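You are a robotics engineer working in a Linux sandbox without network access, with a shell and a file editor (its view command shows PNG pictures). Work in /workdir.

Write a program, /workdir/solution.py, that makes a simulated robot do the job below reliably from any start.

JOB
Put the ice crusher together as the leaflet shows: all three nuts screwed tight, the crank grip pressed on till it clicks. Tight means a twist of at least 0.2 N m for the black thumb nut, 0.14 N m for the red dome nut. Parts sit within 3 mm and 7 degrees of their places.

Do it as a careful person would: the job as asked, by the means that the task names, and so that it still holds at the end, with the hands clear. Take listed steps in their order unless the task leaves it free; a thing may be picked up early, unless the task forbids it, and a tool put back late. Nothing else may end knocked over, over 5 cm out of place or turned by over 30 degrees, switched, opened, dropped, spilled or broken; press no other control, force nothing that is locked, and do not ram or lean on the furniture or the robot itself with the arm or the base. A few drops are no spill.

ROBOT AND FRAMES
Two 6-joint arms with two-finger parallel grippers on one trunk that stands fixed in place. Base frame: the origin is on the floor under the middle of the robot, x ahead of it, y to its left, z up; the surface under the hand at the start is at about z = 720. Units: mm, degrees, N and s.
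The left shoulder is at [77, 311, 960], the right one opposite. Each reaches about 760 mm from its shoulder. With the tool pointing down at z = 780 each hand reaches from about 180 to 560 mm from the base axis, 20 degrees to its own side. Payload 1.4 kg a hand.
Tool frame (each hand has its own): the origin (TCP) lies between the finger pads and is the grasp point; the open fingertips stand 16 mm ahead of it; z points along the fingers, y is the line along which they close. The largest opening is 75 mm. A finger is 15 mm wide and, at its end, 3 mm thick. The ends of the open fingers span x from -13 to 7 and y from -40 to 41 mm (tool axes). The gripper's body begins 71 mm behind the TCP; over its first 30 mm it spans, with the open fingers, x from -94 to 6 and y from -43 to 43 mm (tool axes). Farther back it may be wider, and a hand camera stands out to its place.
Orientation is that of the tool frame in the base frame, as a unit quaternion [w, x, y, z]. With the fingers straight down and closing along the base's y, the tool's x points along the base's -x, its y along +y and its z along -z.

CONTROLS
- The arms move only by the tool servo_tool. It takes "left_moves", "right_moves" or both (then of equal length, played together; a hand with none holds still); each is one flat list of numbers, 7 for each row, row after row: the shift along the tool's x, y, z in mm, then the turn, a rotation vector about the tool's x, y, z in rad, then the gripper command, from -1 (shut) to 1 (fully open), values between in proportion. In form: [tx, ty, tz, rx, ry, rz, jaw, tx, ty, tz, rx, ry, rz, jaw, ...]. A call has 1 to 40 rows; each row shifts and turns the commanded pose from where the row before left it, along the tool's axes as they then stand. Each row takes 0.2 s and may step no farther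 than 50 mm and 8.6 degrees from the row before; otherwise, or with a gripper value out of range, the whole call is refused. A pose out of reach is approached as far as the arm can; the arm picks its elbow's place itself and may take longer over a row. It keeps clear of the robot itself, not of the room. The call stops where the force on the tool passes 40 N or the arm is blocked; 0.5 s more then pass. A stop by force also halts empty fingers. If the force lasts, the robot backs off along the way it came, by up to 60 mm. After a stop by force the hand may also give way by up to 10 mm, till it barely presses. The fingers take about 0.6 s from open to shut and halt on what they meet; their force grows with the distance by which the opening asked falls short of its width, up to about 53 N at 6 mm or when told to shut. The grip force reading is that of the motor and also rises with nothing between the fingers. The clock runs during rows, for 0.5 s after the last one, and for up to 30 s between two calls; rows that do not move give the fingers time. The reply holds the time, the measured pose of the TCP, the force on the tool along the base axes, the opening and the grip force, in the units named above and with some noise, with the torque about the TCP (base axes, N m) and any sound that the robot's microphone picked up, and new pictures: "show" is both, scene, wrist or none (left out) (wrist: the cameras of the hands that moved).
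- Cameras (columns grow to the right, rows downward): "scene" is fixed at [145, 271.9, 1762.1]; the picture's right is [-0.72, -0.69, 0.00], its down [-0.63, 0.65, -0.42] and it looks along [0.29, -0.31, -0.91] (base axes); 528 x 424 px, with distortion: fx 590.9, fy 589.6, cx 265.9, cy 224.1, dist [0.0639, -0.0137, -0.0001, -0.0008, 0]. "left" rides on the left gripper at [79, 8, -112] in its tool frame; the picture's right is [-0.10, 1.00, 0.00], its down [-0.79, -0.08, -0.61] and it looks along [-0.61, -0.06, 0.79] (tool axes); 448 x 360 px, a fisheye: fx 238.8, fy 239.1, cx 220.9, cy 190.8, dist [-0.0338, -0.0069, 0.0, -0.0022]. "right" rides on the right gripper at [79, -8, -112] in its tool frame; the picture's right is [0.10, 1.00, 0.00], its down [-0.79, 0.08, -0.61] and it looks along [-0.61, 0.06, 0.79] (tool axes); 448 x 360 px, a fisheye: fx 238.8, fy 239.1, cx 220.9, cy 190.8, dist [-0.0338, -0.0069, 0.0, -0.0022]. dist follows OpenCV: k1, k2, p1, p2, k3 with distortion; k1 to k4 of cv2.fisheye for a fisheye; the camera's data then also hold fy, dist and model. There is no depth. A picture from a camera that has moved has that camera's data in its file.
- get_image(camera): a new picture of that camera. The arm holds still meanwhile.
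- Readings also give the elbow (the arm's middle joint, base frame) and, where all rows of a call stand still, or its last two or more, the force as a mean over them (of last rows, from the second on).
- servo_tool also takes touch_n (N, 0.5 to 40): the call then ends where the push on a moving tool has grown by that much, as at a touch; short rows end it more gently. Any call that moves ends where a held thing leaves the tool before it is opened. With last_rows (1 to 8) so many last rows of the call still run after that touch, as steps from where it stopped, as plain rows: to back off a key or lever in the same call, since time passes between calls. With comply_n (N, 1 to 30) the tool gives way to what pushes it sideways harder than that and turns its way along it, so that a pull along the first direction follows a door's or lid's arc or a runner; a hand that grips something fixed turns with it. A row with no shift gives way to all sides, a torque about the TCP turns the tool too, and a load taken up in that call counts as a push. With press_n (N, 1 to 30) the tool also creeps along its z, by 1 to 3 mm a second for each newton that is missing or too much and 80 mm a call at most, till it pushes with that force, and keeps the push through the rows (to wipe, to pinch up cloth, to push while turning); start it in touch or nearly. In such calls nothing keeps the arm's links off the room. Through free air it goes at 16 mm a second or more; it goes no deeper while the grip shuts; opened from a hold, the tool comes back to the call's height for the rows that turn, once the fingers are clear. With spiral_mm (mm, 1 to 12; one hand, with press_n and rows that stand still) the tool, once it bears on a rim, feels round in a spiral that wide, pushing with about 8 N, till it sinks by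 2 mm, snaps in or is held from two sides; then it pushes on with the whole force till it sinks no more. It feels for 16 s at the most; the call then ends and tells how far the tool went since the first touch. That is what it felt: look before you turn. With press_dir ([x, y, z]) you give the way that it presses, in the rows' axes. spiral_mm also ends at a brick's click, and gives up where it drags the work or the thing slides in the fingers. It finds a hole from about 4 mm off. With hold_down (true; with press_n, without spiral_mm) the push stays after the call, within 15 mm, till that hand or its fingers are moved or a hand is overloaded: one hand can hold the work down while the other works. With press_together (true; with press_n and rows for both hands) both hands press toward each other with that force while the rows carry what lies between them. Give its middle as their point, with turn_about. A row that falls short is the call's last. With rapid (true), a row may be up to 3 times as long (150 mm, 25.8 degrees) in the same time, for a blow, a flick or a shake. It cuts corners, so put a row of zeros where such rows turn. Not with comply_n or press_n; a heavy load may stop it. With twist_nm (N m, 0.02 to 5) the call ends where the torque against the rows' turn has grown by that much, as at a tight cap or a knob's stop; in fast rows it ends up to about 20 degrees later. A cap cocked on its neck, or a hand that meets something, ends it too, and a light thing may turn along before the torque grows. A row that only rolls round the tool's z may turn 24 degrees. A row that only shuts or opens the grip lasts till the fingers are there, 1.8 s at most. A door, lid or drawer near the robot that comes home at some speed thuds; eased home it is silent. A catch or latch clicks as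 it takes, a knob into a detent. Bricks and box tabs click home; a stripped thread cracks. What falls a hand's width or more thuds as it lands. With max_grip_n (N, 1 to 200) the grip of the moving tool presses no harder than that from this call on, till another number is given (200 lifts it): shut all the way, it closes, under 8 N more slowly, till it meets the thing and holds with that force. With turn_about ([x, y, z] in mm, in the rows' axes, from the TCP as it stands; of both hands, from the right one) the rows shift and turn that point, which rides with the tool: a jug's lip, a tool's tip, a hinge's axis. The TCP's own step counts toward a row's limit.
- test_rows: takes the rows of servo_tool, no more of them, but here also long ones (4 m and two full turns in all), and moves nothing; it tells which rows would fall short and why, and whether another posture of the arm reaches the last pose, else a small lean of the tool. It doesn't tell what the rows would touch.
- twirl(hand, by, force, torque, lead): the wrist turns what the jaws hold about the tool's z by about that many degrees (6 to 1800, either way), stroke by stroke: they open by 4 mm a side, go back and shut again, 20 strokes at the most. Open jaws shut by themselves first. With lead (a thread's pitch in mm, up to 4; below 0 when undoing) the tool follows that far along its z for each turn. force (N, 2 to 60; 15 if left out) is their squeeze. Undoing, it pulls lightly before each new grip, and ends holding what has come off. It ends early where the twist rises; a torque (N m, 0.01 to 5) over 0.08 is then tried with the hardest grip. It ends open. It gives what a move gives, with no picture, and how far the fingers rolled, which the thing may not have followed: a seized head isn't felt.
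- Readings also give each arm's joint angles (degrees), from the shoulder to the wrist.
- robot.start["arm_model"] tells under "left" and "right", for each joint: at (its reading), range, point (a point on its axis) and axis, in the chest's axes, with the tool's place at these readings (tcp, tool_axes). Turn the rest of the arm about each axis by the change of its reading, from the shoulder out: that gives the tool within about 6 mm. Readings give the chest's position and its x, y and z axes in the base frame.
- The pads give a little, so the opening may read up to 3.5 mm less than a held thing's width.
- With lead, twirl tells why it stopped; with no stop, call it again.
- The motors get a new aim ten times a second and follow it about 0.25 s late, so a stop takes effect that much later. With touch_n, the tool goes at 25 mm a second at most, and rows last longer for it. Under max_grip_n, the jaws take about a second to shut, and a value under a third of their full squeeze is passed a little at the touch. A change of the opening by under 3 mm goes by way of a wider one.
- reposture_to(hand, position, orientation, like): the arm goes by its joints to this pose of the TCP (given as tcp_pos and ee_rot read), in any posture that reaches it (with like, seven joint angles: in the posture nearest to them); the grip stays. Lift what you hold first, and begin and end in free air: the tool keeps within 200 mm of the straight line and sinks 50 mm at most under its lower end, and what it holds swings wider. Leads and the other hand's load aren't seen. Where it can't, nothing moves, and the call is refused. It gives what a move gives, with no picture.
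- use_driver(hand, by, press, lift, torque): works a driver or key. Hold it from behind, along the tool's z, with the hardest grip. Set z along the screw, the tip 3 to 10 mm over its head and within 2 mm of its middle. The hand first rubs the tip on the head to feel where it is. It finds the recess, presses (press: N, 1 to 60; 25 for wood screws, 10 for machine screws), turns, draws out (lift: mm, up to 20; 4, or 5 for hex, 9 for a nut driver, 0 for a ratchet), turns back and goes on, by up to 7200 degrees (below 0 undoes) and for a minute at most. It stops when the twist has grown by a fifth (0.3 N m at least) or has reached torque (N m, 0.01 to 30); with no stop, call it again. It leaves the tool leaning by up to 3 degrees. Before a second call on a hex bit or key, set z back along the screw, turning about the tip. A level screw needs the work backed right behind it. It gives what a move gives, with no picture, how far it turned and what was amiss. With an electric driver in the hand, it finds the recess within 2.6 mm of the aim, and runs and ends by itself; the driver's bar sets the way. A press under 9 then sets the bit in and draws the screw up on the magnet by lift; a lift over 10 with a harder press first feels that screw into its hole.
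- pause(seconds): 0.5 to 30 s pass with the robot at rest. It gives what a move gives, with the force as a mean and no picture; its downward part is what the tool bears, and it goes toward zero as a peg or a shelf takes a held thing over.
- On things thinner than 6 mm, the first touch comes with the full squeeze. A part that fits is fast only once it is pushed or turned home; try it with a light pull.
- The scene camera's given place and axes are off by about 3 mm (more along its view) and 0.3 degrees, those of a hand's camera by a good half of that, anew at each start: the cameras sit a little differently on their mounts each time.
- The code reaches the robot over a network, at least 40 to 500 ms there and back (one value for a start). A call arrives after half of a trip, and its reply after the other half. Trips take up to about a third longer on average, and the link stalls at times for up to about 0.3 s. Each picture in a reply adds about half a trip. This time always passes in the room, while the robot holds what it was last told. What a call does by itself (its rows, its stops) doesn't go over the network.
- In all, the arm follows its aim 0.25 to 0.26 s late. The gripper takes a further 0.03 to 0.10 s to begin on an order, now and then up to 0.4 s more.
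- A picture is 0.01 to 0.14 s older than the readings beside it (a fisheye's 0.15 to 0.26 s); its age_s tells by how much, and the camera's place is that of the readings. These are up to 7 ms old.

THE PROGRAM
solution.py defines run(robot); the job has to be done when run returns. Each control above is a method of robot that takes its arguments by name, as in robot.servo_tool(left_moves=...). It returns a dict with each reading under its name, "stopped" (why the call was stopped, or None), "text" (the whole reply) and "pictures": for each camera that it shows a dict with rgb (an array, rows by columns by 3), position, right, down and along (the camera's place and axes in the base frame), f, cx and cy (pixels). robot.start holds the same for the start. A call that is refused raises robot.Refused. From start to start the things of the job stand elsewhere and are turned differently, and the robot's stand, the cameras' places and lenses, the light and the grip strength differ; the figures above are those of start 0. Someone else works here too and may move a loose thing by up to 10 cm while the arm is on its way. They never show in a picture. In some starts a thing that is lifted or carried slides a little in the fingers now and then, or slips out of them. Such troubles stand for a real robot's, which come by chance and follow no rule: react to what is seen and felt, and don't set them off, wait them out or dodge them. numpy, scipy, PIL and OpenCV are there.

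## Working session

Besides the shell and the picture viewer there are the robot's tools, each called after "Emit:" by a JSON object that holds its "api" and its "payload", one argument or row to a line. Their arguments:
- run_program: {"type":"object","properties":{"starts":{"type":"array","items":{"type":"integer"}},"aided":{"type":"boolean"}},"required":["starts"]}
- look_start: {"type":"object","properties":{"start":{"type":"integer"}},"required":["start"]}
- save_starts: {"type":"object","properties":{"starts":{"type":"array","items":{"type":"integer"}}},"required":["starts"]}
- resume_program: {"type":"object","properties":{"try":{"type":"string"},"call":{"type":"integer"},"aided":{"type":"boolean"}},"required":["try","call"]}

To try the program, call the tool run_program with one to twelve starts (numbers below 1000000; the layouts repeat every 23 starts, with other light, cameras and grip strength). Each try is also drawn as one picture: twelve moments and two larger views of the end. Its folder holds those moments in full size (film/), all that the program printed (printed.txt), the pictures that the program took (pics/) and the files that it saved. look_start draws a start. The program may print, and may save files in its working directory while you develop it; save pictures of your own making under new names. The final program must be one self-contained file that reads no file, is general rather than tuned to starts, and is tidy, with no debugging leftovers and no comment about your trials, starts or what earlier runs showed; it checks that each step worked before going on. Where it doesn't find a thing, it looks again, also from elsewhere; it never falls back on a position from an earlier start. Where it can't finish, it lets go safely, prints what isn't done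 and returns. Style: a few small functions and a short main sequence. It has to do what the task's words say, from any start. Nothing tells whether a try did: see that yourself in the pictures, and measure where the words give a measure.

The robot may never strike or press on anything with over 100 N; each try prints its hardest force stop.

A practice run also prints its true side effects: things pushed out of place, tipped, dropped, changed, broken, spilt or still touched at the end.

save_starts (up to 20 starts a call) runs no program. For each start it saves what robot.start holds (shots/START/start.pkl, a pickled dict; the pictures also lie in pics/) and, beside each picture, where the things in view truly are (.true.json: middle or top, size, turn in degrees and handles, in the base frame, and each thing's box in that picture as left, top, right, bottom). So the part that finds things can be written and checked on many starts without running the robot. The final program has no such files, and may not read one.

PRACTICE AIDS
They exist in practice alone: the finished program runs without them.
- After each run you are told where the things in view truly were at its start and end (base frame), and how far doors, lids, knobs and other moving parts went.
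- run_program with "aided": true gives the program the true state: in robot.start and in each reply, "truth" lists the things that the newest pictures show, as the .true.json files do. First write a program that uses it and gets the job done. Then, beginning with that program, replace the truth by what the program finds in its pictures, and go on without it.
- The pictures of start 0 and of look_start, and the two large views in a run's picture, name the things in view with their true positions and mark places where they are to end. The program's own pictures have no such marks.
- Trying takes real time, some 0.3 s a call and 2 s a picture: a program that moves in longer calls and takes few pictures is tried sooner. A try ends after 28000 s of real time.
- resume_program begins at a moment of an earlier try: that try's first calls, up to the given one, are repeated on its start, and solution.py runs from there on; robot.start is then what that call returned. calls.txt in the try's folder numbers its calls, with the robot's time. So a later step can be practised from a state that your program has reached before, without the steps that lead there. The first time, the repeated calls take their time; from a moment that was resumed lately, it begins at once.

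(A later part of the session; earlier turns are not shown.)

```bash
cd /workdir; cat src/30_vision*
```

```text
# ---------------------------------------------------------------- fitting models to pictures

# Each material's log of red over green, of blue over green and of brightness; and their spreads.
TINTS = {'mat': (-.11, .05, 4.5, .035, .035, .25), 'wood': (.17, -.27, 4.9, .045, .05, .35),
         'red': (.9, -.03, 4.1, .25, .1, .5), 'blue': (-.5, .85, 4.2, .3, .25, .5),
         'brass': (.2, -.75, 4.2, .12, .22, .4), 'white': (0, -.02, 5.2, .04, .04, .2),
         'black': (0, 0, 3.7, .09, .11, .28), 'steel': (.04, -.02, 4.6, .11, .1, .35)}
TINTS['dull'] = TINTS['steel']


def materials(rgb):
    """For each material a map of the log of its likelihood."""
    r, g, b = np.log(rgb + 10).transpose(2, 0, 1)
    tint = np.dstack([r - g, b - g, (r + g + b) / 3])
    like = {look: np.exp(-.5 * (((tint - t[:3]) / t[3:]) ** 2).sum(2)) for look, t in TINTS.items()}
    rival = {look: .1 + 2 * (like['mat'] + like['wood']) * (look not in ('mat', 'wood')) for look in TINTS}
    return {look: np.float32(np.log(like[look] / (like[look] + rival[look]) + .05)) for look in TINTS}


def camera_pose(picture):
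    u, _, v = np.linalg.svd(np.c_[picture['right'], picture['down'], picture['along']])
    return pose(picture['position'], u @ v)


class View:
    """A picture, the Body that took it and the bodies that may be seen in it."""

    def __init__(self, picture, camera, bodies=()):
        self.camera, self.bodies = camera, list(bodies)
        self.focal, self.centre = np.array([picture['f'], picture['fy']]), np.array([picture['cx'], picture['cy']])
        self.dist, self.fisheye = np.array(picture['dist']), picture['model'] == 'fisheye'
        rgb = np.asarray(picture['rgb'], np.float32)
        lit = ndimage.binary_fill_holes(cv2.blur(rgb.max(2), (3, 3)) > 9) if self.fisheye else np.ones(rgb.shape[:2])
        self.usable = cv2.erode(np.uint8(lit), np.ones((7, 7)), borderValue=0) > 0
        self.rgb = rgb * np.float32(90 / np.median(rgb.mean(2)[self.usable]))
        self.soft = cv2.GaussianBlur(self.rgb, (0, 0), 1.2)

    def bend(self, a):
        """The lens: from the angle off its axis (fisheye) or that angle's tangent to the picture's radius."""
        k = self.dist[:4] if self.fisheye else self.dist[[0, 1, 4]]
        return a * np.polyval([*k[::-1], 1], np.minimum(a, 1.3) ** 2)

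    def project(self, points):
        X = moved(inv(self.camera.T), points)
        r = np.hypot(X[..., 0], X[..., 1]) + 1e-9
        a = np.arctan2(r, X[..., 2]) if self.fisheye else r / np.maximum(X[..., 2], 1)
        return X[..., :2] * (self.bend(a) / r)[..., None] * self.focal + self.centre

    def rays(self, pixels):
        xy = (pixels - self.centre) / self.focal
        a = r = np.linalg.norm(xy, axis=-1, keepdims=True) + 1e-9
        for _ in range(6):
            a = a * r / self.bend(a)
        a = a if self.fisheye else np.arctan(a)
        return np.concatenate([xy / r * np.sin(a), np.cos(a)], -1) @ self.camera.T[:3, :3].T

    def holds(self, pixels):
        return lookup(np.float32(self.usable), pixels) > .5

    def covered(self, bodies, margin):
        """The pixels that these bodies cover, or come so near to."""
        pixels = np.indices(self.usable.shape)[::-1, 1::3, 1::3].transpose(1, 2, 0)
        hit = cast(bodies, self.camera.T[:3, 3], self.rays(pixels.reshape(-1, 2)))[1] >= 0
        hit = cv2.resize(np.uint8(hit).reshape(pixels.shape[:2]), self.usable.shape[::-1])
        return ndimage.maximum_filter(hit, 2 * margin + 1) > 0

    def freeze(self, arm, chest):
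        """Makes the view independent of the hand's later moves, and blanks out the robot; its fingers tell what grey is."""
        grey = np.median(self.rgb[self.usable & self.covered(arm.fingers, 0)], axis=0)
        self.materials = materials(cv2.GaussianBlur(self.rgb, (0, 0), .7) * grey.mean() / grey)
        self.usable &= ~self.covered([*arm.fingers, arm.palm, chest], 6)
        self.camera = Body('camera', local=arm.camera.local, parent=copy.copy(arm.hand))
        return self

    def slopes(self, points):
        """Pixels per mm of each point's shift along the base axes."""
        return (self.project(points[:, None] + .01 * np.eye(3)) - self.project(points)[:, None]).swapaxes(1, 2) / .01


def lookup(image, pixels):
    """The image's values at pixels of any shape."""
    flat = np.float32(pixels).reshape(-1, 2)
    if not len(flat):
        return np.zeros(pixels.shape[:-1] + image.shape[2:])
    padded = np.pad(flat, ((0, -len(flat) % 512), (0, 0))).reshape(-1, 512, 2)
    values = cv2.remap(image, padded, None, cv2.INTER_LINEAR).reshape(-1, *image.shape[2:])
    return values[:len(flat)].reshape(pixels.shape[:-1] + image.shape[2:])


class Outline:
    """The points of some bodies at which a view should show a step in colour."""

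    def __init__(self, view, bodies, gap=3.5):
        self.view, self.bodies = view, bodies
        eye, points, tangents, owner = view.camera.T[:3, 3], [], [], []
        for i, body in enumerate(bodies):
            T = body.T
            spacing = gap * max(np.linalg.norm(moved(T, body.middle) - eye), 110) / view.focal[0]
            for solid in body.solids:
                p, t = solid.edges(moved(inv(T), eye), spacing)
                points.append(moved(T, p))
                tangents.append(t @ T[:3, :3].T)
                owner.append(np.full(len(p), i))
        points, tangents, owner = np.vstack(points), np.vstack(tangents), np.concatenate(owner)
        pixels = view.project(points)
        inside = view.holds(pixels)
        points, tangents, owner, pixels = points[inside], tangents[inside], owner[inside], pixels[inside]
        normals = unit(view.project(points + .1 * tangents) - pixels)[:, ::-1] * [1, -1]
        scene = list(bodies) + [b for b in view.bodies if b not in bodies]
        depth, index, colour = cast(scene, eye, view.rays(np.vstack([pixels + .5 * normals, pixels - .5 * normals])))
        n, reach = len(points), np.linalg.norm(points - eye, axis=1)
        gone = depth.reshape(2, n) - reach
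        touches = (index.reshape(2, n) == owner) & (gone < 8)
        hidden = (gone < -np.where(index.reshape(2, n) == owner, 7, 1.5)).any(0)
        keep = touches.any(0) & ~hidden & (np.linalg.norm(colour[:n] - colour[n:], axis=1) > 18)
        self.points, self.pixels, self.normals, self.owner = points[keep], pixels[keep], normals[keep], owner[keep]
        self.colours = colour.reshape(2, n, 3)[:, keep]
        self.local = self.points.copy()
        for i, body in enumerate(bodies):
            self.local[self.owner == i] = moved(inv(body.T), self.points[self.owner == i])

    def search(self, reach):
        """Finds the steps in colour of the expected kind within reach pixels across each point."""
        s = np.arange(-reach - 1.5, reach + 1.6, .5)
        line = self.pixels[:, None] + s[:, None] * self.normals[:, None]
        aside = self.normals[:, None, ::-1] * [1, -1]
        rgb = sum(lookup(self.view.rgb, line + k * aside) for k in (-1, 0, 1)) / 3
        rise, step = (rgb[:, 4:] - rgb[:, :-4]), (self.colours[0] - self.colours[1])[:, None]
        along = (rise * unit(step)).sum(2)
        astray = np.sqrt(np.maximum((rise ** 2).sum(2) - along ** 2, 0))
        before, peak, after = along[:, :-2], along[:, 1:-1], along[:, 2:]
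        worth = np.clip((peak - .6 * astray[:, 1:-1] - 3) / (.3 * np.linalg.norm(step, axis=2) + 8), 0, 1)
        worth *= (peak > before) & (peak >= after) & self.view.holds(line[:, 3:-3])
        offset = s[3:-3] + .25 * (before - after) / np.minimum(before - 2 * peak + after, -1e-6) * (worth > 0)
        best = np.argsort(-worth * np.exp(-.5 * (offset / reach) ** 2), axis=1)[:, :4]
        self.worth, self.offset = np.take_along_axis(worth, best, 1), np.take_along_axis(offset, best, 1)
        return self

    def misfit(self, sigma):
        """For each point: how far the edge lies across it (pixels), and how sure that is."""
        for i, body in enumerate(self.bodies):
            self.points[self.owner == i] = moved(body.T, self.local[self.owner == i])
        gap = self.offset - ((self.view.project(self.points) - self.pixels) * self.normals).sum(1, keepdims=True)
        weight = self.worth * np.exp(-.5 * (gap / sigma) ** 2)
        total = weight.sum(1)
        return (weight * gap).sum(1) / (total + 1e-9), total / (total + .25) * self.worth.max(1, initial=0)

    def flow(self, free):
        """Pixels that each point moves for each mm and degree of each free body's pose."""
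        slope = self.view.slopes(self.points)
        J, seer = np.zeros((len(slope), 2, 6 * len(free))), self.view.camera.chain()
        for k, body in enumerate(free):
            sign = np.array([body in b.chain() for b in self.bodies])[self.owner] - 1. * (body in seer)
            if sign.any():
                T = body.T
                lever = np.cross(self.points[:, None] - T[:3, 3], slope) * DEG
                J[..., 6 * k:6 * k + 6] = sign[:, None, None] * np.dstack([slope @ T[:3, :3], lever @ T[:3, :3]])
        return J

    def likeness(self, pixels, pick=slice(None)):
        """How well the picture shows the picked points' steps in colour at other pixels (0 to 1), coarsely."""
        rise = lookup(self.view.soft, pixels + 2 * self.normals[pick]) - lookup(self.view.soft, pixels - 2 * self.normals[pick])
        step = np.float32(self.colours[0, pick] - self.colours[1, pick])
        along = np.einsum('...ij,ij->...i', rise, unit(step))
        astray = np.sqrt(np.maximum(np.einsum('...j,...j->...', rise, rise) - along ** 2, 0))
        return np.clip((along - .6 * astray) / (.5 * np.linalg.norm(step, axis=1) + 10), 0, 1)


def sweep(views, body, targets=None):
    """Tries poses all over a body's prior and leaves it at the best: the start for a fit from far off."""
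    outlines = [Outline(v, [b for b in v.bodies if b.solids and (targets is None or b in targets)], 5) for v in views]
    spread = np.linalg.cholesky(np.linalg.inv(body.info))
    picks = [slice(0, None, len(o.points) // 300 + 1) for o in outlines]
    flows = [o.flow([body])[pick] @ spread for o, pick in zip(outlines, picks)]
    stack = np.vstack(flows).reshape(-1, 6)
    if len(stack) < 20:
        return
    _, sizes, ways = np.linalg.svd(stack / np.sqrt(len(stack) / 2), full_matrices=False)
    steps = [np.linspace(-2.7, 2.7, 2 * int(min(size * 1.1, 10)) + 1) * (size * 1.1 >= 1) for size in sizes[:4]]
    tries = np.array(list(itertools.product(*steps)))
    tries = tries[np.linalg.norm(tries, axis=1) < 3.2] @ ways[:4]
    score = sum(o.likeness(o.pixels[pick] + np.einsum('nij,kj->kni', flow, tries), pick).sum(1)
                for o, pick, flow in zip(outlines, picks, flows))
    body.local = body.local @ from_twist(spread @ tries[np.argmax(score * (1 - .015 * (tries ** 2).sum(1)))])


def fit(views, free, targets=None, reaches=(6, 3)):
    """Moves the free bodies till the targets' outlines lie on the pictures' edges; gives the information gained."""
    for reach in reaches:
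        seen = [(v, [b for b in v.bodies if b.solids and (targets is None or b in targets)]) for v in views]
        outlines = [Outline(view, bodies).search(reach) for view, bodies in seen if bodies]
        slopes = [np.einsum('ni,nij->nj', o.normals, o.flow(free)) for o in outlines]
        for sigma in np.geomspace(reach / 2, max(reach / 5, .7), 6):
            H, g = np.zeros((6 * len(free),) * 2), np.zeros(6 * len(free))
            for outline, J in zip(outlines, slopes):
                gap, weight = outline.misfit(sigma)
                weight = weight / (1 + .3 * sigma ** 2)
                H, g = H + J.T * weight @ J, g + J.T @ (weight * gap)
            gained = H.copy()
            for k, body in enumerate(free):
                own = slice(6 * k, 6 * k + 6)
                H[own, own] += body.info
                g[own] -= body.info @ to_twist(inv(body.belief) @ body.local)
            for body, step in zip(free, np.linalg.solve(H, g).reshape(-1, 6)):
                body.local = body.local @ from_twist(step)
    return gained


def evidence(views, *bodies):
    """For each point of the bodies' expected edges: how surely a view shows it."""
    return np.concatenate([Outline(view, bodies).search(2).misfit(.8)[1] for view in views] + [[]])


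def support(views, *bodies):
    """The share of the bodies' expected edges that the views show; a few points count for little."""
    sure = evidence(views, *bodies)
    return sure.sum() / (.8 * len(sure) + 5)
```

```bash
cd /workdir; cat src/40_arm* src/50_bench*
```

```text
# ---------------------------------------------------------------- the arms

LOWEST, HIGHEST = np.array([-130, -80, 28, -82, -80, -110.]), np.array([130, 112, 168, 83, 80, 110.])
JERK = np.array([.25, .3, .45, .3, .3, .3])          # the least that a stuck joint moves when it breaks loose
STIFF = np.array([1.4, 1.4, 1.4, .175, .175, .175])  # N m for each degree by which a joint trails its command
FOREARM, ELBOW_BEND = np.hypot(60, 245), np.arctan2(60, 245)


def forward(q):
    """The tool's pose in the shoulder's frame."""
    return (spin(2, q[0]) @ shift(20) @ spin(1, q[1]) @ shift(z=264) @ spin(1, q[2]) @ shift(-60, 0, 245)
            @ spin(1, q[3]) @ shift(z=74) @ spin(0, -q[4]) @ spin(2, q[5]) @ shift(44, 0, 166.35))


def backward(T):
    """The joint angles for a pose in the shoulder's frame; the elbow is straight if it is too far."""
    wrist = moved(T, np.array([-44, 0, -166.35]))
    M = spin(2, -heading(wrist)) @ T
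    lean = np.arctan2(M[0, 2], M[2, 2]) % (2 * np.pi)
    r, z = np.hypot(*wrist[:2]) - 20 - 74 * np.sin(lean), wrist[2] - 74 * np.cos(lean)
    bend = np.arccos(np.clip((r * r + z * z - 264 ** 2 - FOREARM ** 2) / (2 * 264 * FOREARM), -1, 1))
    upper = np.arctan2(r, z) - np.arctan2(FOREARM * np.sin(bend), 264 + FOREARM * np.cos(bend))
    return np.array([heading(wrist) * DEG, upper, bend + ELBOW_BEND, lean - upper - bend - ELBOW_BEND,
                     np.arcsin(np.clip(M[1, 2], -1, 1)), np.arctan2(M[1, 0], M[1, 1])]) / DEG


def leeway(q):
    """How far the joints are from their limits."""
    return min((q - LOWEST).min(), (HIGHEST - q).min())


def levers(q):
    """How the tool's position changes with each joint (mm a degree)."""
    return (np.array([forward(q + d)[:3, 3] for d in .1 * np.eye(6)]) - forward(q)[:3, 3]).T / .1


def strain(q):
    """How far each joint's command must lead for the hand to lift with 1 N."""
    return levers(q)[2] / (1000 * DEG) / STIFF


def aimed(yaw, pitch):
    """A tool that points down, with its fingers swung ahead by the pitch, toward the heading yaw."""
    return spin(2, yaw) @ spin(1, 180 - pitch)


class Kinematics:
    """Links an arm's readings to its true pose, and learns their errors from the pictures (a Kalman filter).

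    The errors: offsets of the joints, of the shoulder and of the tool, and a rest that fades as the arm moves on.
    """
    REST = np.array([1.5, 1.5, 1.5, .3, .3, .3])

    def __init__(self, sign):
        self.shoulder, self.error = shift(60, 300 * sign, 960), np.zeros(24)
        self.last = np.array([0, 35, 90, 45, 0, 0.])
        self.spread = np.diag(np.r_[1, 1, 1, 3, 2.5, 1.5, [12] * 3, [.7] * 3, [1.5] * 3, [.5] * 3, self.REST] ** 2)
        self.learn(self.last, self.shoulder @ forward(self.last), firmness(7, 7, 7, 99, 99, 99))

    def pose_at(self, q, error=None):
        e = self.error if error is None else error
        return self.shoulder @ from_twist(e[6:12]) @ forward(q + e[:6]) @ from_twist(e[12:18] + e[18:])

    def joints_for(self, T):
        return backward(self.ends[0] @ T @ self.ends[1]) - self.error[:6]

    def slopes(self, q):
        back = inv(self.pose_at(q))
        return np.array([to_twist(back @ self.pose_at(q, self.error + d)) for d in .01 * np.eye(24)]).T / .01

    def expect(self, q):
        """The true pose to expect at these joints, and how firmly."""
        keep = np.r_[np.ones(18), np.full(6, np.exp(-np.linalg.norm(q - self.last) / 30 - .1))]
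        self.error, self.last = self.error * keep, q
        self.spread = self.spread * np.outer(keep, keep) + np.diag((1 - keep ** 2) * np.tile(self.REST, 4) ** 2)
        J = self.slopes(q)
        return self.pose_at(q), np.linalg.inv(J @ self.spread @ J.T)

    def learn(self, q, T, gained):
        """Takes in the best guess of the true pose at these joints, and the information that a picture added."""
        J = self.slopes(q)
        cross = self.spread @ J.T
        for _ in range(2):
            self.error = self.error + cross @ np.linalg.solve(J @ cross, to_twist(inv(self.pose_at(q)) @ T))
        self.spread = self.spread - cross @ np.linalg.solve(np.eye(6) + gained @ J @ cross, gained) @ cross.T
        self.ends = inv(self.shoulder @ from_twist(self.error[6:12])), inv(from_twist(self.error[12:18] + self.error[18:]))


class Arm:
    """One arm with its gripper and camera; its moves make up for the joints' friction."""

    def __init__(self, robot, side):
        self.robot, self.side, self.sign = robot, side, 1 if side == 'left' else -1
        self.model, self.jaw, self.load, self.clicked = Kinematics(self.sign), 1, None, False
        self.hand, self.hulls = Body('hand'), hand_body(self.sign)
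        self.palm = Body('palm', [box('hand', (-94, 8), (-70, 70), (-100, -63))], parent=self.hand, gap=30)
        self.fingers = [Body('finger', finger(s), parent=self.hand, gap=30) for s in SIDES]
        self.friction, self.sag = np.array([.3, 1.15, .78, .75, .63, .45]), np.zeros(6)
        self.read(robot.start)
        mount = inv(self.model.shoulder @ forward(self.q)) @ camera_pose(robot.start['pictures'][side])
        self.camera = Body('camera', local=mount, parent=self.hand, info=firmness(2.5, 2.5, 2.5, .01, .01, .01))
        self.command = self.q

    def read(self, reply):
        """Takes in a reply's readings; the tool's position makes the rounded joint angles finer."""
        j, mirror = reply[self.side + '_joint angles'], -self.sign
        q = np.array([mirror * j[0], j[1], j[3], j[4], mirror * (90 - j[5]), mirror * j[6]])
        J, gap = levers(q), reply[self.side + '_tcp_pos'] - (self.model.shoulder @ forward(q))[:3, 3]
        self.q = q + J.T @ np.linalg.solve(J @ J.T + 8 * np.eye(3), gap)
        self.reply, self.width, self.twist = reply, reply[self.side + '_width'], reply[self.side + '_moment'][2]
        self.clicked |= any(sound in reply['text'].partition('heard')[2] for sound in ('snap', 'click'))
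        self.hand.put(self.model.pose_at(self.q))
        for s, body in zip(SIDES, self.fingers):
            body.local = shift(y=s * self.width / 2)

    def rows(self, commands):
        """The rows that take the commanded pose through these joint angles."""
        rows, here = [], forward(self.command)
        for there in map(forward, commands):
            step = to_twist(inv(here) @ there)
            count = int(max(np.linalg.norm(step[:3]) / 49, np.linalg.norm(step[3:]) / 8.5)) + 1
            for k in range(count):
                back = from_twist(step * -k / count)[:3, :3]
                rows.append([*back @ step[:3] / count, *step[3:] * DEG / count, self.jaw])
            here = there
        return np.array(rows)

    def send(self, commands, **options):
        """Plays joint commands; tells whether they ran to their end."""
        rows = self.rows(commands)
        for k in range(0, len(rows), 40):
            self.read(self.robot.servo_tool(**{self.side + '_moves': rows[k:k + 40].ravel().tolist()}, **options))
            if self.reply['stopped'] or 'out of reach' in self.reply['text']:
                self.command = self.q
                if self.load and 'left the tool' in self.reply['text']:
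                    raise Setback(f'the {self.load.name} has slipped out')
                return False
        self.command = commands[-1]
        return True

    def neutral(self, q):
        """The command that holds the joints at q with friction to spare on both sides."""
        return q + self.sag + (KINDS[self.load.name].weight * strain(q) if self.load else 0)

    def follow(self, path, rest=2, free=True, **options):
        """Moves through joint angles, one row each, with the command ahead of each joint by its friction."""
        commands, way, at, start = [], np.zeros(6), self.q, self.q
        for q in path:
            moves = abs(q - at) > .08
            way, at = np.where(moves, np.sign(q - at), way), np.where(moves, q, at)
            commands.append(self.neutral(at) + way * self.friction)
        done = self.send(commands + commands[-1:] * rest, **options)
        if done and free:
            short = np.clip(at - self.q, -.8, .8) * (way != 0)
            short = np.where(abs(self.q - start) > .15, short, way * np.maximum(abs(short) - JERK, 0))
            self.sag = np.clip(.95 * self.sag + .25 * short, -.7, .7)
            self.friction = np.clip(self.friction + .2 * way * short, .15, 1.8)
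        return done

    def line(self, T, pace):
        """Joint angles along the straight way to a pose, so many mm a row."""
        here = self.hand.T
        step = to_twist(inv(here) @ T)
        count = int(max(np.linalg.norm(step[:3]) / pace, np.linalg.norm(step[3:]) / 7)) + 1
        return [self.model.joints_for(here @ from_twist(step * k / count)) for k in range(1, count + 1)]

    def go(self, T, pace=12, within=np.inf, **options):
        """Moves straight to a pose, and corrects till the tool is within so many mm of it."""
        done = self.follow(self.line(T, pace), **options)
        for _ in range(3):
            if done and np.linalg.norm((inv(T) @ self.hand.T)[:3, 3]) > within:
                goal = self.model.joints_for(T)
                done = self.follow([np.where(abs(goal - self.q) > .6 * JERK, goal, self.q)])
        return done

    def slopes(self, points):
        """How points of the hand move with each joint (mm a degree)."""
        own, here = moved(inv(self.hand.T), points), self.model.pose_at(self.q)
        return np.stack([moved(self.model.pose_at(self.q + d) - here, own) for d in .1 * np.eye(6)], -1) / .1

    def nudge(self, points, by):
        """Shifts points of the hand sideways by the wrist alone, which spares them the jerks of the big joints."""
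        joints, step = [3, 4, 5][:len(points) + 1], np.zeros(6)
        J = self.slopes(points)[:, :2].reshape(-1, 6)
        step[joints] = np.linalg.lstsq(J[:, joints], by[:, :2].ravel(), rcond=None)[0].clip(-3, 3)
        step *= abs(step) > .11
        run_up = -.5 * np.sign(step) * (abs(step) < JERK)
        self.follow(self.q + np.vstack([run_up] * 3 * int(run_up.any()) + [np.linspace(run_up, step, 5)[1:]]))

    def shoulder_step(self, up):
        return np.array([0, up / levers(self.q)[2, 1], 0, 0, 0, 0])

    def hoist(self, up):
        """Lifts the hand by the shoulder alone."""
        self.follow(self.q + np.linspace(0, 1, 4)[1:, None] * self.shoulder_step(up), free=False)

    def pushing(self, push):
        """The command with which the hand pushes straight down on what it touches."""
        return self.neutral(self.q) - push * strain(self.q) + [0, self.friction[1] * (push > 0), 0, 0, 0, 0]

    def lean(self, drop, push):
        """Sinks by the shoulder alone by so many mm and then pushes down; friction holds the other joints."""
        start, slack = self.neutral(self.q), .7 * self.friction + [0, np.inf, 0, 0, 0, 0]
        goal = start + self.shoulder_step(-drop) + np.clip(self.pushing(push) - start, -slack, slack)
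        self.send([*np.linspace(start, goal, 4)[1:], *[goal] * 4])

    def bear(self, push):
        goal = self.pushing(push)
        self.send([*np.linspace(self.command, goal, 5)[1:], goal, goal])

    def rub(self, start, end, sways):
        """Creeps from one command to another while the three joints of the wrist sway by these angles."""
        waves = np.sin(np.outer(np.arange(1, 13), [0, 0, 0, 2, 3, 2]) * np.pi / 12)
        self.send(np.linspace(start, end, 12) + waves * [0, 0, 0, *sways])

    def anchor(self):
        """Gives the command afresh, since a stop or many rows leave it a little unknown."""
        command = self.neutral(self.q)
        T = self.model.shoulder @ forward(command)
        turn = np.roll(Rotation.from_matrix(T[:3, :3]).as_quat(), 1)
        with contextlib.suppress(self.robot.Refused):
            self.read(self.robot.reposture_to(hand=self.side, position=T[:3, 3].tolist(), orientation=turn.tolist()))
            self.command = command

    def set_jaw(self, width):
        """The fingers go to this opening during the next move."""
        self.jaw = float(np.clip(width / 37.5 - 1, -1, 1))

    def open_to(self, width, force=200):
        self.set_jaw(width)
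        self.send([self.command], max_grip_n=force)
# ---------------------------------------------------------------- what stands on the table

FLAT, LEANING = firmness(2, 2, .05, .05, .05, 2), firmness(2, 2, 2, 4, 4, 3)
SEATED, SWIVELS = firmness(.6, .6, .3, .3, .3, 2), firmness(.3, .3, .3, .3, .3, 6)


def hand_hulls(arm, width):
    """The hand's convex pieces, each with its offset."""
    hulls = [(hull, np.zeros(3)) for hull in arm.hulls]
    return hulls + [(hull, np.array([0, s * width / 2, 0])) for s, f in zip(SIDES, arm.fingers) for hull in f.solids]


def along(stops, pace):
    """Joint angles along a broken line, at most so many degrees apart."""
    return np.vstack([np.linspace(a, b, int(abs((b - a) * [1.2, 1.2, 1.2, 1, 1, .8]).max() / pace) + 2)[1:]
                      for a, b in zip(stops, stops[1:])])


def track(view, part):
    """Measures a held part. Little of it shows, so the grip counts for much, unless the part has slid between the pads."""
    belief, firm, finds = part.belief, part.info, []
    for info in (firm, adjoint(belief).T @ firmness(4, .6, 4, 1, 7, 1) @ adjoint(belief)):
        part.put(belief, part.parent, info)
        sweep([view], part, [part])
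        gained = fit([view], [part], [part], (4, 2) if info is firm else (6, 4, 2))
        step = np.linalg.solve(gained + 10 * info, (gained + info) @ to_twist(inv(belief) @ part.local))
        finds.append((support([view], part), belief @ from_twist(step)))
    (stayed, near), (slid, far) = finds
    part.put(far if slid > stayed + .08 else belief, part.parent, firm)
    part.local = far if slid > stayed + .08 else near


class Room:
    """The obstacles, as points, and how far a hand stays from them."""

    def __init__(self, bench, without=None):
        bodies = [b for b in bench.known + bench.furniture if without not in b.chain() and not bench.holder(b)]
        self.ground, self.points = bench.ground, np.vstack([moved(b.T, b.skin) for b in bodies])
        self.few = thinned(self.points, 9)
        self.tree = cKDTree(self.few)

    def limb_gap(self, T, q):
        """The least distance between anything and the wrist or forearm behind a hand at T."""
        wrist = T @ shift(-44, 0, -166.35) @ spin(2, -q[5])
        bent = wrist @ spin(0, q[4])
        forearm = bent @ shift(z=-74) @ spin(1, -q[3])
        steps = np.arange(0, -220, -30)[:, None]
        cores = np.vstack([moved(wrist, steps[:3] * [1, 0, 0]), moved(bent, steps[1:3] * UP), moved(forearm, steps * UP)])
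        return self.tree.query(cores)[0].min() - 42

    def gap(self, hulls, T, limit, rough=False):
        """The least distance, up to a limit, between anything and these pieces of a hand at T."""
        corners = moved(T, np.vstack([hull.corners + offset for hull, offset in hulls]))
        points = self.few if rough else self.points
        points = points[points[:, 2] > corners[:, 2].min() - limit]
        points = moved(inv(T), points[((points > corners.min(0) - limit) & (points < corners.max(0) + limit)).all(1)])
        return min(limit, (corners[:, 2] - self.ground(corners, 4)).min() + 3,
                   *(hull.distance(points - offset).min(initial=limit) for hull, offset in hulls))


class Bench:
    """The robot and all that it knows of the table."""

    def __init__(self, robot):
        self.robot, self.arms = robot, [Arm(robot, side) for side in ('left', 'right')]
        self.board, self.random = Body('board', SHAPES['board'], gap=50), np.random.default_rng(0)
        self.parts = [Body(name, SHAPES[name]) for name in ['stand'] + [name for name, _ in STEPS]]
        leaflet = Hull('paper', [(x, y, z) for x in (-215, 305) for y, z in ((235, 0), (370, 270), (420, 270), (420, 0))])
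        self.kept_free, self.mishaps = [], []
        self.chest = Body('chest', [box('hand', (0, 162), (-440, 440), (800, 856))], gap=12)
        self.furniture = [self.chest, Body('leaflet', [leaflet], parent=self.board, gap=12)]

    @property
    def known(self):
        """The parts whose whereabouts are known; a lost one has no prior."""
        return [part for part in self.parts if self.holder(part) or part.chain()[-1].info is not None]

    def part(self, name):
        return next(part for part in self.parts if part.name == name)

    def holder(self, body):
        return next((arm for arm in self.arms if arm.hand in body.chain()), None)

    def ground(self, points, margin=0):
        x, y, _ = abs(moved(inv(self.board.T), points)).T
        return np.where((x < 299 + margin) & (y < 149 + margin), BOARD, TABLE)

    def lay(self, part, T, eye=None):
        """Notes that a part lies loose at about this pose; it is slid along the line of sight till it has support."""
        for _ in range(2):
            skin = moved(T, part.skin)
            ray = UP if eye is None else unit(eye - skin.mean(0))
            T = shift(*ray * (self.ground(skin) - skin[:, 2]).max() / ray[2]) @ T
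        on_edge = np.ptp(self.ground(skin, 3) + self.ground(skin, -3)) > 0 and part.name != 'stand'
        if tilt_of(T) < 35 and not on_edge:
            part.put(shift(*T[:2, 3], self.ground(skin).max()) @ spin(2, heading(T[:2, 0])), None, FLAT)
        else:
            part.put(T, None, LEANING)

    def shoot(self, arm):
        picture = self.robot.get_image(camera=arm.side)['pictures'][arm.side]
        expected, firm = arm.model.expect(arm.q)
        arm.hand.put(expected, None, firm)
        return View(picture, arm.camera, [self.board, *self.known, *arm.fingers, arm.palm])

    def look(self, arm, *subjects):
        """Takes a picture; measures the hand's pose from the things around it, and the subjects' poses too."""
        view, things = self.shoot(arm), [self.board] + [b for b in self.known if not self.holder(b)]
        subjects = [b for b in subjects if b in things]
        marks = [b for b in things if not set(b.chain()) & set(subjects)]
        sweep([view], arm.hand, marks)
        fit([view], [arm.hand], marks, (6, 3))
        for body in subjects:
            if body.info is not SEATED:
                sweep([view], body, [b for b in things if body in b.chain()])
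        gained = fit([view], [arm.hand, *subjects], things, (4, 2))
        arm.model.learn(arm.q, arm.hand.local, gained[:6, :6] / 4)
        if arm.load:
            track(view, arm.load)
        return view

    def route(self, arm, goal):
        """Joint angles along a way to the goal that keeps clear of everything."""
        room, hulls = Room(self), hand_hulls(arm, max(arm.width, 37.5 * (arm.jaw + 1)))
        if arm.load:
            hulls.append((Hull('hand', moved(arm.load.local, arm.load.skin[::5])), np.zeros(3)))

        def gap(q):
            T = arm.model.pose_at(q)
            return min(room.gap(hulls, T, 25, True), room.limb_gap(T, q))

        def free(q):
            return gap(q) >= min(margin, *(least - 2 + 1.5 * abs(q - end).max() for end, least in ends))

        ends = [(q, gap(q)) for q in (arm.q, goal)]
        for attempt in range(900):
            size, margin = min(attempt / 40, 1) ** .5 + attempt / 900, np.interp(attempt, (100, 700), (25, 9))
            lift = self.random.uniform([-12, -40, -20, -25, -15, -30], [12, -5, 30, 25, 15, 30], (2, 6)) * size
            vias = np.array([arm.q, goal]) + lift * self.random.uniform(.3, 1.2, (2, 1))
            stops = [arm.q, *(vias.clip(LOWEST + 4, HIGHEST - 4) if attempt else []), goal]
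            if all(map(free, self.random.permutation(along(stops, 2)))):
                return along(stops, 6)
        raise Setback(f'no free way for the {arm.side} hand')

    def travel(self, arm, T):
        goal = arm.model.joints_for(T)
        done = arm.follow(self.route(arm, goal), rest=3)
        trouble = arm.reply['stopped']
        arm.anchor()
        if trouble or not done and abs(arm.q - goal).max() > 3:
            raise Setback(trouble or f'the {arm.side} arm fell short')

    def park(self, arm):
        T = shift(250, 470 * arm.sign, 1000) @ aimed(35 * arm.sign, 0)
        if np.linalg.norm(arm.hand.T[:3, 3] - T[:3, 3]) > 40:
            self.travel(arm, T)

    def visit(self, arm, T):
        """Takes a hand to a pose, with the other one out of its way."""
        self.park(self.arms[arm is self.arms[0]])
        self.travel(arm, T)
```

```bash
cd /workdir; cat src/60_plan* src/90_main*
```

```text
# ---------------------------------------------------------------- choosing a hand and a pinch

HOVER, SHANK = 45, 25
PITCHES, ODD_PITCHES = (0, 15, 30, 42, 52), (-45, -36, -28, 58)
FINGERTIP = np.array([(7, 0, 14.5), (0, 0, 16), (-9, 0, 12), (-28, 0, -14)])
TURNS = range(0, 360, 15)


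def raised(T, by):
    return shift(z=by) @ T


def turned(T, degrees):
    return pose(T[:3, 3], (spin(2, degrees) @ T)[:3, :3])


def withdrawn(T, by):
    """A hand's pose farther up, with the same things between its fingers; near the chest it also moves ahead."""
    way = np.array([.5 * (T[0, 3] < 215), 0, 1])
    return shift(*by * (way - T[:3, 1] * (T[:3, 1] @ way))) @ T


def by_shank(part, pinch):
    """Whether a pinch takes the crank by its flat shank rather than by its round hub."""
    return part.name == 'crank' and pinch[0, 3] > 14


def span(part, pinch):
    """How wide a part is between the pads: across its axis, or from foot to top."""
    if abs(pinch[2, 1]) > .7:
        return np.ptp(part.skin[:, 2])
    return 11.4 if by_shank(part, pinch) else KINDS[part.name].width


def pinch_at(tip, pitch, aside=0):
    """The hand's pose in a part's frame with the fingertips at this height."""
    drop = -moved(aimed(0, pitch), FINGERTIP)[:, 2].min()
    return shift(-1.5 - pitch / (20 if pitch > 0 else 6.5), aside, tip + drop) @ aimed(0, pitch)


def pinches(name, pitches):
    """The hand's possible poses in a part's frame, each with its pitch."""
    kind, places = KINDS[name], [spin(2, turn) for turn in TURNS if name != 'crank' or abs(wrap(turn, 180)) <= 30]
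    if name == 'crank':
        places += [shift(SHANK), shift(SHANK) @ spin(2, 180)]
    if name == 'stand':
        places = [shift(s * STUD) @ place for s in SIDES for place in places if s * place[0, 0] < .6]
    for tip, pitch, s in itertools.product(kind.tips, pitches, SIDES if kind.aside else (1,)):
        if name != 'stand' or pitch >= 30 + 10 * (tip < 70):
            yield from ((place @ pinch_at(tip, pitch, s * kind.aside), pitch) for place in places)


class Chooser:
    """Rates poses of a hand by how well they are reached and how clear of things they are."""

    def __init__(self, bench, part=None):
        self.room, self.known, self.mishaps = Room(bench, part), {}, bench.mishaps
        self.chest = bench.chest.skin[bench.chest.skin[:, 0] > 120]

    def cost(self, arm, T, width, heights, fine=0):
        """Fine moves want a well bent elbow."""
        key = arm.side, width, heights, fine, *T[:3].round(1).ravel()
            self.known[key] = self.rate(arm, T, width, heights, fine)

    def rate(self, arm, T, width, heights, fine):
        joints = np.array([arm.model.joints_for(withdrawn(T, h)) for h in (heights[0], heights[-1])])
        free = min(map(leeway, joints))
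        if free < 0:
            return np.inf
        hulls = hand_hulls(arm, min(width, 75))
        gap = self.room.limb_gap(raised(T, heights[0]), joints[0])
        for at in (withdrawn(T, h) for h in heights if gap >= 2.5):
            gap = min(gap, self.room.gap(hulls, at, 12), self.chest_gap(hulls, at))
        if gap < 2.5:
            return np.inf
        straight = max(75 - joints[:, 2].mean(), 0) ** 2 / 300
        unlucky = sum(abs(joints[0] - q).max() < 20 for side, q in self.mishaps if side == arm.side)
        return 12 / (free + 3) + 12 / gap + abs(joints[0, 4:]).sum() / 60 + fine * straight + 1.5 * unlucky

    def chest_gap(self, hulls, T):
        """The robot keeps its hand, and the camera a little less so, away from its chest."""
        points = moved(inv(T), self.chest[np.linalg.norm(self.chest - T[:3, 3], axis=1) < 200])
        return min(hull.distance(points - offset).min(initial=99) - (3 if k == 3 else 16)
                   for k, (hull, offset) in enumerate(hulls))

    def opening(self, arm, part, pinch):
        """The cost of pinching a part, and the opening to come down with: a narrower one if there is little room."""
        for spare, risk in ((26, 0), (13, 2)):
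            width = span(part, pinch) + spare
            cost = self.cost(arm, part.T @ pinch, width, (0, 20, HOVER), .3) + risk
            if cost < np.inf:
                break
        return cost, width

    def taking(self, arm, part, pinch):
        return self.opening(arm, part, pinch)[0]

    def fitting(self, arm, part, goal, pinch):
        """The cost of fitting a part that is held so, if its seat is at the goal."""
        kind, width, T = KINDS[part.name], span(part, pinch), goal @ pinch
        heights = kind.release, (kind.release + kind.entry) / 2, kind.entry + 10, kind.clear + 25
        return self.cost(arm, T, width + 10, heights) + self.cost(arm, T, width, (kind.entry,), 3) / 3

    def swinging(self, arm, crank, goal, pinch):
        """The crank goes on only where the hexagon lets it, and is then swung to the goal."""
        costs = [self.fitting(arm, crank, goal @ spin(2, turn), pinch) for turn in range(-56, 57, 28)]
        return min(np.mean(costs[k:k + 3]) for k in range(3)) + 4 * (not by_shank(crank, pinch))


def choose(bench, part, goals):
    """The best (arm, pinch, goal) by which one pinch takes the part to one of the goals; None if there is none."""
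    chooser, best = Chooser(bench, part), (np.inf, None)
    rate = chooser.swinging if part.name == 'crank' else chooser.fitting
    for arm, (pinch, pitch) in itertools.product(bench.arms, pinches(part.name, PITCHES) if tilt_of(part.T) < 45 else ()):
        cost = abs(pitch - 15) / 25 + chooser.taking(arm, part, pinch)
        for goal in goals if cost < best[0] else ():
            total = cost + rate(arm, part, goal, pinch)
            if total < best[0]:
                best = total, (arm, pinch, goal)
    return best[1]


def grasps(bench, part):
    """Every (cost, arm, pinch) that takes a loose part, whichever way up it lies; less firm ones are the last resort."""
    chooser, tilt, pitches = Chooser(bench, part), tilt_of(part.T), PITCHES + ODD_PITCHES
    if tilt < 45:
        firm = [pinch for pinch, _ in pinches(part.name, pitches)]
    else:
        waist = moved(part.T, (KINDS[part.name].tips[0] + 6) * UP)
        floor = bench.ground(waist[None])[0]
        yaws = TURNS if tilt > 135 else heading(part.T[:2, 2]) + np.arange(0, 360, 90 if part.radius < 25 else 180)
        firm = [inv(part.T) @ shift(*waist[:2], floor) @ spin(2, yaw) @ pinch_at(max(waist[2] - floor - 7, 2.5), pitch)
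                for yaw in yaws for pitch in pitches]

    def rated(options, risk):
        costs = [(chooser.taking(arm, part, pinch) + risk, arm, pinch) for pinch in options for arm in bench.arms]
        return [option for option in costs if option[0] < np.inf]

    options = rated(firm, 0)
    if min((cost for cost, _, _ in options), default=9) > 5:
        hands = [part.T @ pinch for pinch in firm]
        eased = [raised(T, 4.5) for T in hands] + [shift(*s * 4.5 * np.cross(UP, T[:3, 1])) @ T for T in hands for s in SIDES]
        eased += [turned(T, a) for T in hands for a in (-15, 15) if 45 < tilt < 135]
        options += rated([inv(part.T) @ T for T in eased], 1.5)
    return sorted(options, key=lambda option: option[0])


class Rests:
    """The free places on the board for a part, the nearest to the stand and the robot first."""

    def __init__(self, bench, part):
        self.part, self.board, self.chooser = part, bench.board.T, Chooser(bench, part)
        self.taken = cKDTree(np.vstack([self.chooser.room.few, *bench.kept_free])[:, :2])
        grid = moved(self.board, np.array(list(itertools.product(range(-260, 261, 26), range(-121, 122, 22), [9]))))
        room = self.taken.query(grid[:, :2])[0] - np.ptp(part.skin[:, 1]) / 2
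        liking = np.linalg.norm(grid - bench.part('stand').T[:3, 3] * [.7, .7, 1], axis=1) - 4 * np.minimum(room, 50)
        self.spots = [grid[k] for k in np.argsort(liking) if room[k] > 14]

    def choose(self, arm, pinch, spot, tilt):
        """The cost and the hand's pose for setting the part down at a spot, with its axis tilted about so far."""
        part, best = self.part, (np.inf, None)
        for pitch in (-30, -15, *PITCHES):
            held = aimed(0, pitch) @ inv(pinch)
            skin, askew = moved(held, part.skin), abs(tilt_of(held) - tilt)
            foot = np.r_[moved(held, part.middle)[:2], skin[:, 2].min()]
            for turn in TURNS if askew < 22 else ():
                place = shift(*spot) @ spin(2, turn) @ shift(*-foot)
                points, T = moved(place, skin[::9]), place @ aimed(0, pitch)
                cost = askew / 4 + self.chooser.cost(arm, T, span(part, pinch) + 14, (0, HOVER), .3)
                if (cost < best[0] and (abs(moved(inv(self.board), points)[:, :2]) < [296, 146]).all()
                        and self.taken.query(points[:, :2])[0].min() > 12):
                    best = cost, T
        return best


def choose_detour(bench, part, goals):
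    """The (arm, pinch, hand's pose) for laying a part down so that it is easier to take to its seat, or None."""
    rests, options, tilt = Rests(bench, part), {}, 90 * round(tilt_of(part.T) / 90)
    for cost, arm, pinch in grasps(bench, part):
        options.setdefault((arm, round(pinch[2, 2], 1), round(pinch[2, 0], 1)), (cost, arm, pinch))
    for aim, spot in itertools.product((max(tilt - 90, 0), tilt), rests.spots[:30] if options else ()):
        plans = [(rests.choose(arm, pinch, spot, aim), cost, arm, pinch) for cost, arm, pinch in options.values()]
        (cost, T), _, arm, pinch = min(plans, key=lambda plan: plan[0][0] + plan[1])
        if cost < np.inf and promising(bench, part, T @ inv(pinch), goals):
            return arm, pinch, T


def settled(part, T):
    """The pose into which a part tips when it is let go at T: on its foot, on its side or on its head."""
    tilt, middle = tilt_of(T), moved(T, part.middle)
    by = (90 * round(tilt / 90) - tilt) * unit(np.cross(UP, T[:3, 2]))
    return from_twist(np.r_[middle, by]) @ shift(*-middle) @ T


def promising(bench, part, T, goals):
    """Whether, from T, one more pinch would take the part to its seat, or onto its foot if it lies on its side."""
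    before = part.local, part.parent, part.info
    bench.lay(part, settled(part, T))
    if tilt_of(T) > 45:
        good = any(cost < 6 and pinch[2, 2] < -.45 for cost, _, pinch in grasps(bench, part))
    else:
        good = not goals or choose(bench, part, goals) is not None
    part.put(*before)
    return good


def hindrance(bench, part):
    """The loose part that keeps the hands from another one, or None."""
    loose = [other for other in bench.known[1:] if other.parent is None and other is not part]
    for other in sorted(loose, key=lambda other: np.linalg.norm((other.T - part.T)[:2, 3]) - other.radius)[:3]:
        info, other.info = other.info, None
        freed = grasps(bench, part)
        other.info = info
        if freed:
            return other


def barred(bench):
    """The loose parts that the growing assembly would keep the hands from."""
    future, parts, furniture = {'stand': bench.part('stand')}, [], bench.furniture
    for part, (name, x) in zip(bench.parts[1:], STEPS):
        if part in bench.known and part.parent is None and not any(cost < 7 for cost, _, _ in grasps(bench, part)):
            parts.append(part)
        future[name] = Body(name, SHAPES[name], shift(x, 0, KINDS[name].seat), future[KINDS[name].base])
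        bench.furniture = bench.furniture + [future[name]]
    bench.furniture = furniture
    return parts


def handy(bench, T, reach):
    """Whether a stand at T is well within reach, with the board under both posts."""
    points = moved(T, np.array([(0, 0, 0), (-STUD, 0, 0), (STUD, 0, 0)]))
    radii = np.hypot(points[:, 0] - 60, abs(points[:, 1]) - 300)
    return radii[0] < reach and radii.max() < reach + 25 and points[:, 0].min() > 300 and bench.ground(points, -5).min() == BOARD


def glide(start, end, pace):
    """Poses of the stand on its way from one pose to another, at most so many mm or degrees apart."""
    step = to_twist(inv(start) @ end)
    return [start @ from_twist(step * k) for k in np.linspace(0, 1, int(np.linalg.norm(step) / pace) + 2)]


def choose_berth(bench, stand):
    """The nearest place within reach to drag the stand to, and the parts that lie in the way."""
    plate, options = stand.solids[0], []
    loose = [(part, moved(part.T, thinned(part.skin, 8))) for part in bench.known if not part.parent and part is not stand]
    for x, y, turn in itertools.product(range(-150, 151, 25), range(-60, 61, 15), (-20, 0, 20)):
        T = bench.board.T @ shift(x, y, BOARD - TABLE) @ spin(2, turn)
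        T = T @ spin(2, 180 * (T[:3, 0] @ stand.T[:3, 0] < 0))
        if handy(bench, T, 520) and (bench.ground(moved(T, plate.corners)) == BOARD).all():
            way = [inv(at) for at in glide(stand.T, T, 20)]
            blocking = [part for part, skin in loose if min(plate.distance(moved(back, skin)).min() for back in way) < 18]
            cost = np.linalg.norm(to_twist(inv(stand.T) @ T)) + sum(15 + part.radius for part in blocking)
            options.append((cost, T, blocking))
    if not options:
        raise Setback('there is no place within reach for the stand')
    return min(options, key=lambda option: option[0])[1:]


def choose_view(bench, point, arms, skip=0, distances=(60, 110, 170, 240)):
    """A hand and a pose from which its camera sees a point well; skip passes over the best ones."""
    chooser, options = Chooser(bench), []
    for arm, pitch, turn, distance in itertools.product(arms, (0, 20, 40), (-45, 0, 45), distances):
        yaw = heading(point - arm.model.shoulder[:3, 3]) + turn
        T = shift(*point) @ aimed(yaw, pitch) @ shift(-40 + distance / 4, 0, -distance)
        cost, eye = chooser.cost(arm, T, 75, (-12, 0)), (T @ arm.camera.local)[:3, 3]
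        if cost < np.inf:
            aims = point + 12 * np.array([(1, 0, 0), (-1, 0, 0), (0, 1, 0), (0, -1, 0), (0, 0, 1)]) - eye
            hidden = cast(bench.known, eye, unit(aims))[0] < np.linalg.norm(aims, axis=1) - 35
            options.append((cost + distance * (1 + pitch / 70) / 60 + 2 * hidden.sum(), arm, T))
    if not options:
        raise Setback('no place to look from')
    return sorted(options, key=lambda option: option[0])[3 * skip % len(options)][1:]


def choose_strokes(bench, nut, axis):
    """The (arm, pinch, first and last angle) that turn a nut about its axis farthest in one stroke."""
    room, turns, best = Room(bench, nut), np.arange(-240, 241, 5), (-np.inf, None)
    for arm, pitch in itertools.product(bench.arms, (15, 30, 42, 52, 62)):
        pinch, hulls = pinch_at(3.5, pitch), hand_hulls(arm, KINDS[nut.name].width + 10)
        poses = [axis @ spin(2, turn) @ pinch for turn in turns]
        joints = np.array([[arm.model.joints_for(raised(T, h)) for h in (0, 30)] for T in poses])
        runs, count = ndimage.label([min(map(leeway, q)) > 3 and q[0, 2] > 40 and room.gap(hulls, T, 6) > 3
                                     for T, q in zip(poses, joints)])
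        for run in range(1, count + 1):
            arc = turns[runs == run]
            worth = min(np.ptp(arc), 200) - pitch
            if np.ptp(arc) >= 60 and worth > best[0]:
                best = worth, (arm, pinch, min(arc[-1] - 5, arc.mean() + 100), max(arc[0] + 5, arc.mean() - 100))
    return best[1]


# ---------------------------------------------------------------- the job

def drag(bench, stand, berth):
    """Pulls the stand over the board by one of its posts."""
    plan = choose(bench, stand, [berth])
    if not plan:
        raise Setback('no hand can pull the stand nearer')
    arm, pinch, _ = plan
    grasp(bench, arm, stand, pinch, 25)
    held = inv(stand.T) @ arm.hand.T
    arm.follow([arm.model.joints_for(T @ held) for T in glide(stand.T, berth, 5)], free=False)
    stand.put(flattened(arm.hand.T @ inv(held)), None, firmness(5, 5, .05, .05, .05, 8))
    let_go(arm, 30)
    glance(bench, arm, stand)


def flattened(T):
    return shift(*T[:2, 3], BOARD) @ spin(2, heading(T[:2, 0]))


def draw_near(bench, stand):
    """Brings a stand that is too far off within reach, after clearing its way."""
    for _ in range(3):
        if handy(bench, stand.T, 548):
            return
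        berth, blocking = choose_berth(bench, stand)
        clear_away(bench, blocking, [moved(T, stand.solids[0].skin(15)) for T in glide(stand.T, berth, 20)])
        drag(bench, stand, berth)


def prepare(bench):
    """Gets the stand ready, and fetches the parts out from behind it."""
    draw_near(bench, bench.part('stand'))
    for part in barred(bench):
        if choose_detour(bench, part, ()):
            relocate(bench, part)


def mount(bench, part, seat):
    """Takes a part to its seat and sets it on."""
    turns = (0, 180) if part.name in ('housing', 'hopper', 'crank') else TURNS
    arm, goal = fetch(bench, part, [pose(seat.T[:3, 3], bench.part('stand').T[:3, :3]) @ spin(2, a) for a in turns])
    seat.local = seat.local @ spin(2, heading((inv(seat.T) @ goal)[:2, 0]))
    fitting, arm.clicked = Fitting(bench, arm, seat), False
    view = fitting.approach()
    fitting.lead_in()
    if part.name == 'crank':
        engage(fitting, view)
    else:
        fitting.enter()
        press(fitting) if part.name == 'grip' else fitting.lower()
    fitting.release(KINDS[part.name].release if part.name in TIGHT else 0)


def back_off(bench, arm):
    """Draws a hand up out of whatever it was doing; it keeps only what it really holds."""
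    if arm.load and not holds(arm, arm.load):
        arm.load.put(arm.load.T)
        arm.load = None
    if arm.load:
        near = np.hypot(*(arm.load.T - bench.part('stand').T)[:2, 3]) < 100
        top = max(moved(part.T, part.skin)[:, 2].max() for part in bench.known if not bench.holder(part))
        arm.go(raised(arm.hand.T, max((top if near else BOARD) + 15 - arm.load.T[2, 3], 5)), 8)
    elif Room(bench).gap(hand_hulls(arm, arm.width), arm.hand.T, 25) < 25:
        arm.open_to(min(75, arm.width + 14))
        arm.go(withdrawn(arm.hand.T, 50))
    arm.anchor()


def recheck(bench, part):
    """Looks at a loose part, and searches for it if it has gone."""
    if part in bench.known:
        with contextlib.suppress(Setback):
            arm, T = choose_view(bench, moved(part.T, part.middle), bench.arms, 0, (170, 240))
            bench.visit(arm, T)
            return glance(bench, arm, part)
    search(bench, part)


def recover(bench, part, seat):
    """Frees the hands after a setback, and finds out where the stand and the part now are."""
    for arm in bench.arms:
        bench.mishaps.append((arm.side, arm.q))
        back_off(bench, arm)
        if arm.load:
            put_aside(bench, arm)
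    recheck(bench, bench.part('stand'))
    if not seated(part) and np.hypot(*(part.T - seat.T)[:2, 3]) < 25:
        thread = KINDS[part.name].release / 2 * (part.name in TIGHT)
        with contextlib.suppress(Setback):
            check_seat(bench, None, part, seat, thread, thread + 2.2)
    if part.parent is None:
        recheck(bench, part)


def seated(part):
    return part.parent is not None and part.info is not LEANING


def install(bench, name, x):
    """Carries out one step of the leaflet, with fresh tries after setbacks."""
    seat = Body('seat', local=shift(x, 0, KINDS[name].seat), parent=bench.part(KINDS[name].base))
    part = min((part for part in bench.parts if part.name == name and part.parent is None),
               key=lambda part: np.linalg.norm(part.T - seat.T))
    bench.mishaps, bench.kept_free = [], []
    for attempt in range(7):
        try:
            if attempt or part not in bench.known:
                recover(bench, part, seat)
            if name == 'cup':
                prepare(bench)
            if not seated(part):
                mount(bench, part, seat)
            if name in TIGHT:
                Screwing(bench, part, seat).run()
            return
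        except Setback as trouble:
            print(f'Setback: {trouble}.')
    raise Setback(f'the {name} could not be fitted')


def stand_clear(bench):
    """Lays down what a hand still holds and takes both hands away."""
    for arm in bench.arms:
        with contextlib.suppress(Setback, bench.robot.Refused):
            back_off(bench, arm)
            if arm.load:
                put_aside(bench, arm)
        with contextlib.suppress(Setback, bench.robot.Refused):
            bench.park(arm)


def run(robot):
    bench, steps = Bench(robot), list(STEPS)
    try:
        survey(bench)
        while steps:
            install(bench, *steps[0])
            steps.pop(0)
        print('The ice crusher is put together.')
    except (Setback, robot.Refused) as trouble:
        print(f'Stopped: {trouble}. Not done: {", ".join(name for name, _ in steps)}.')
    stand_clear(bench)
```

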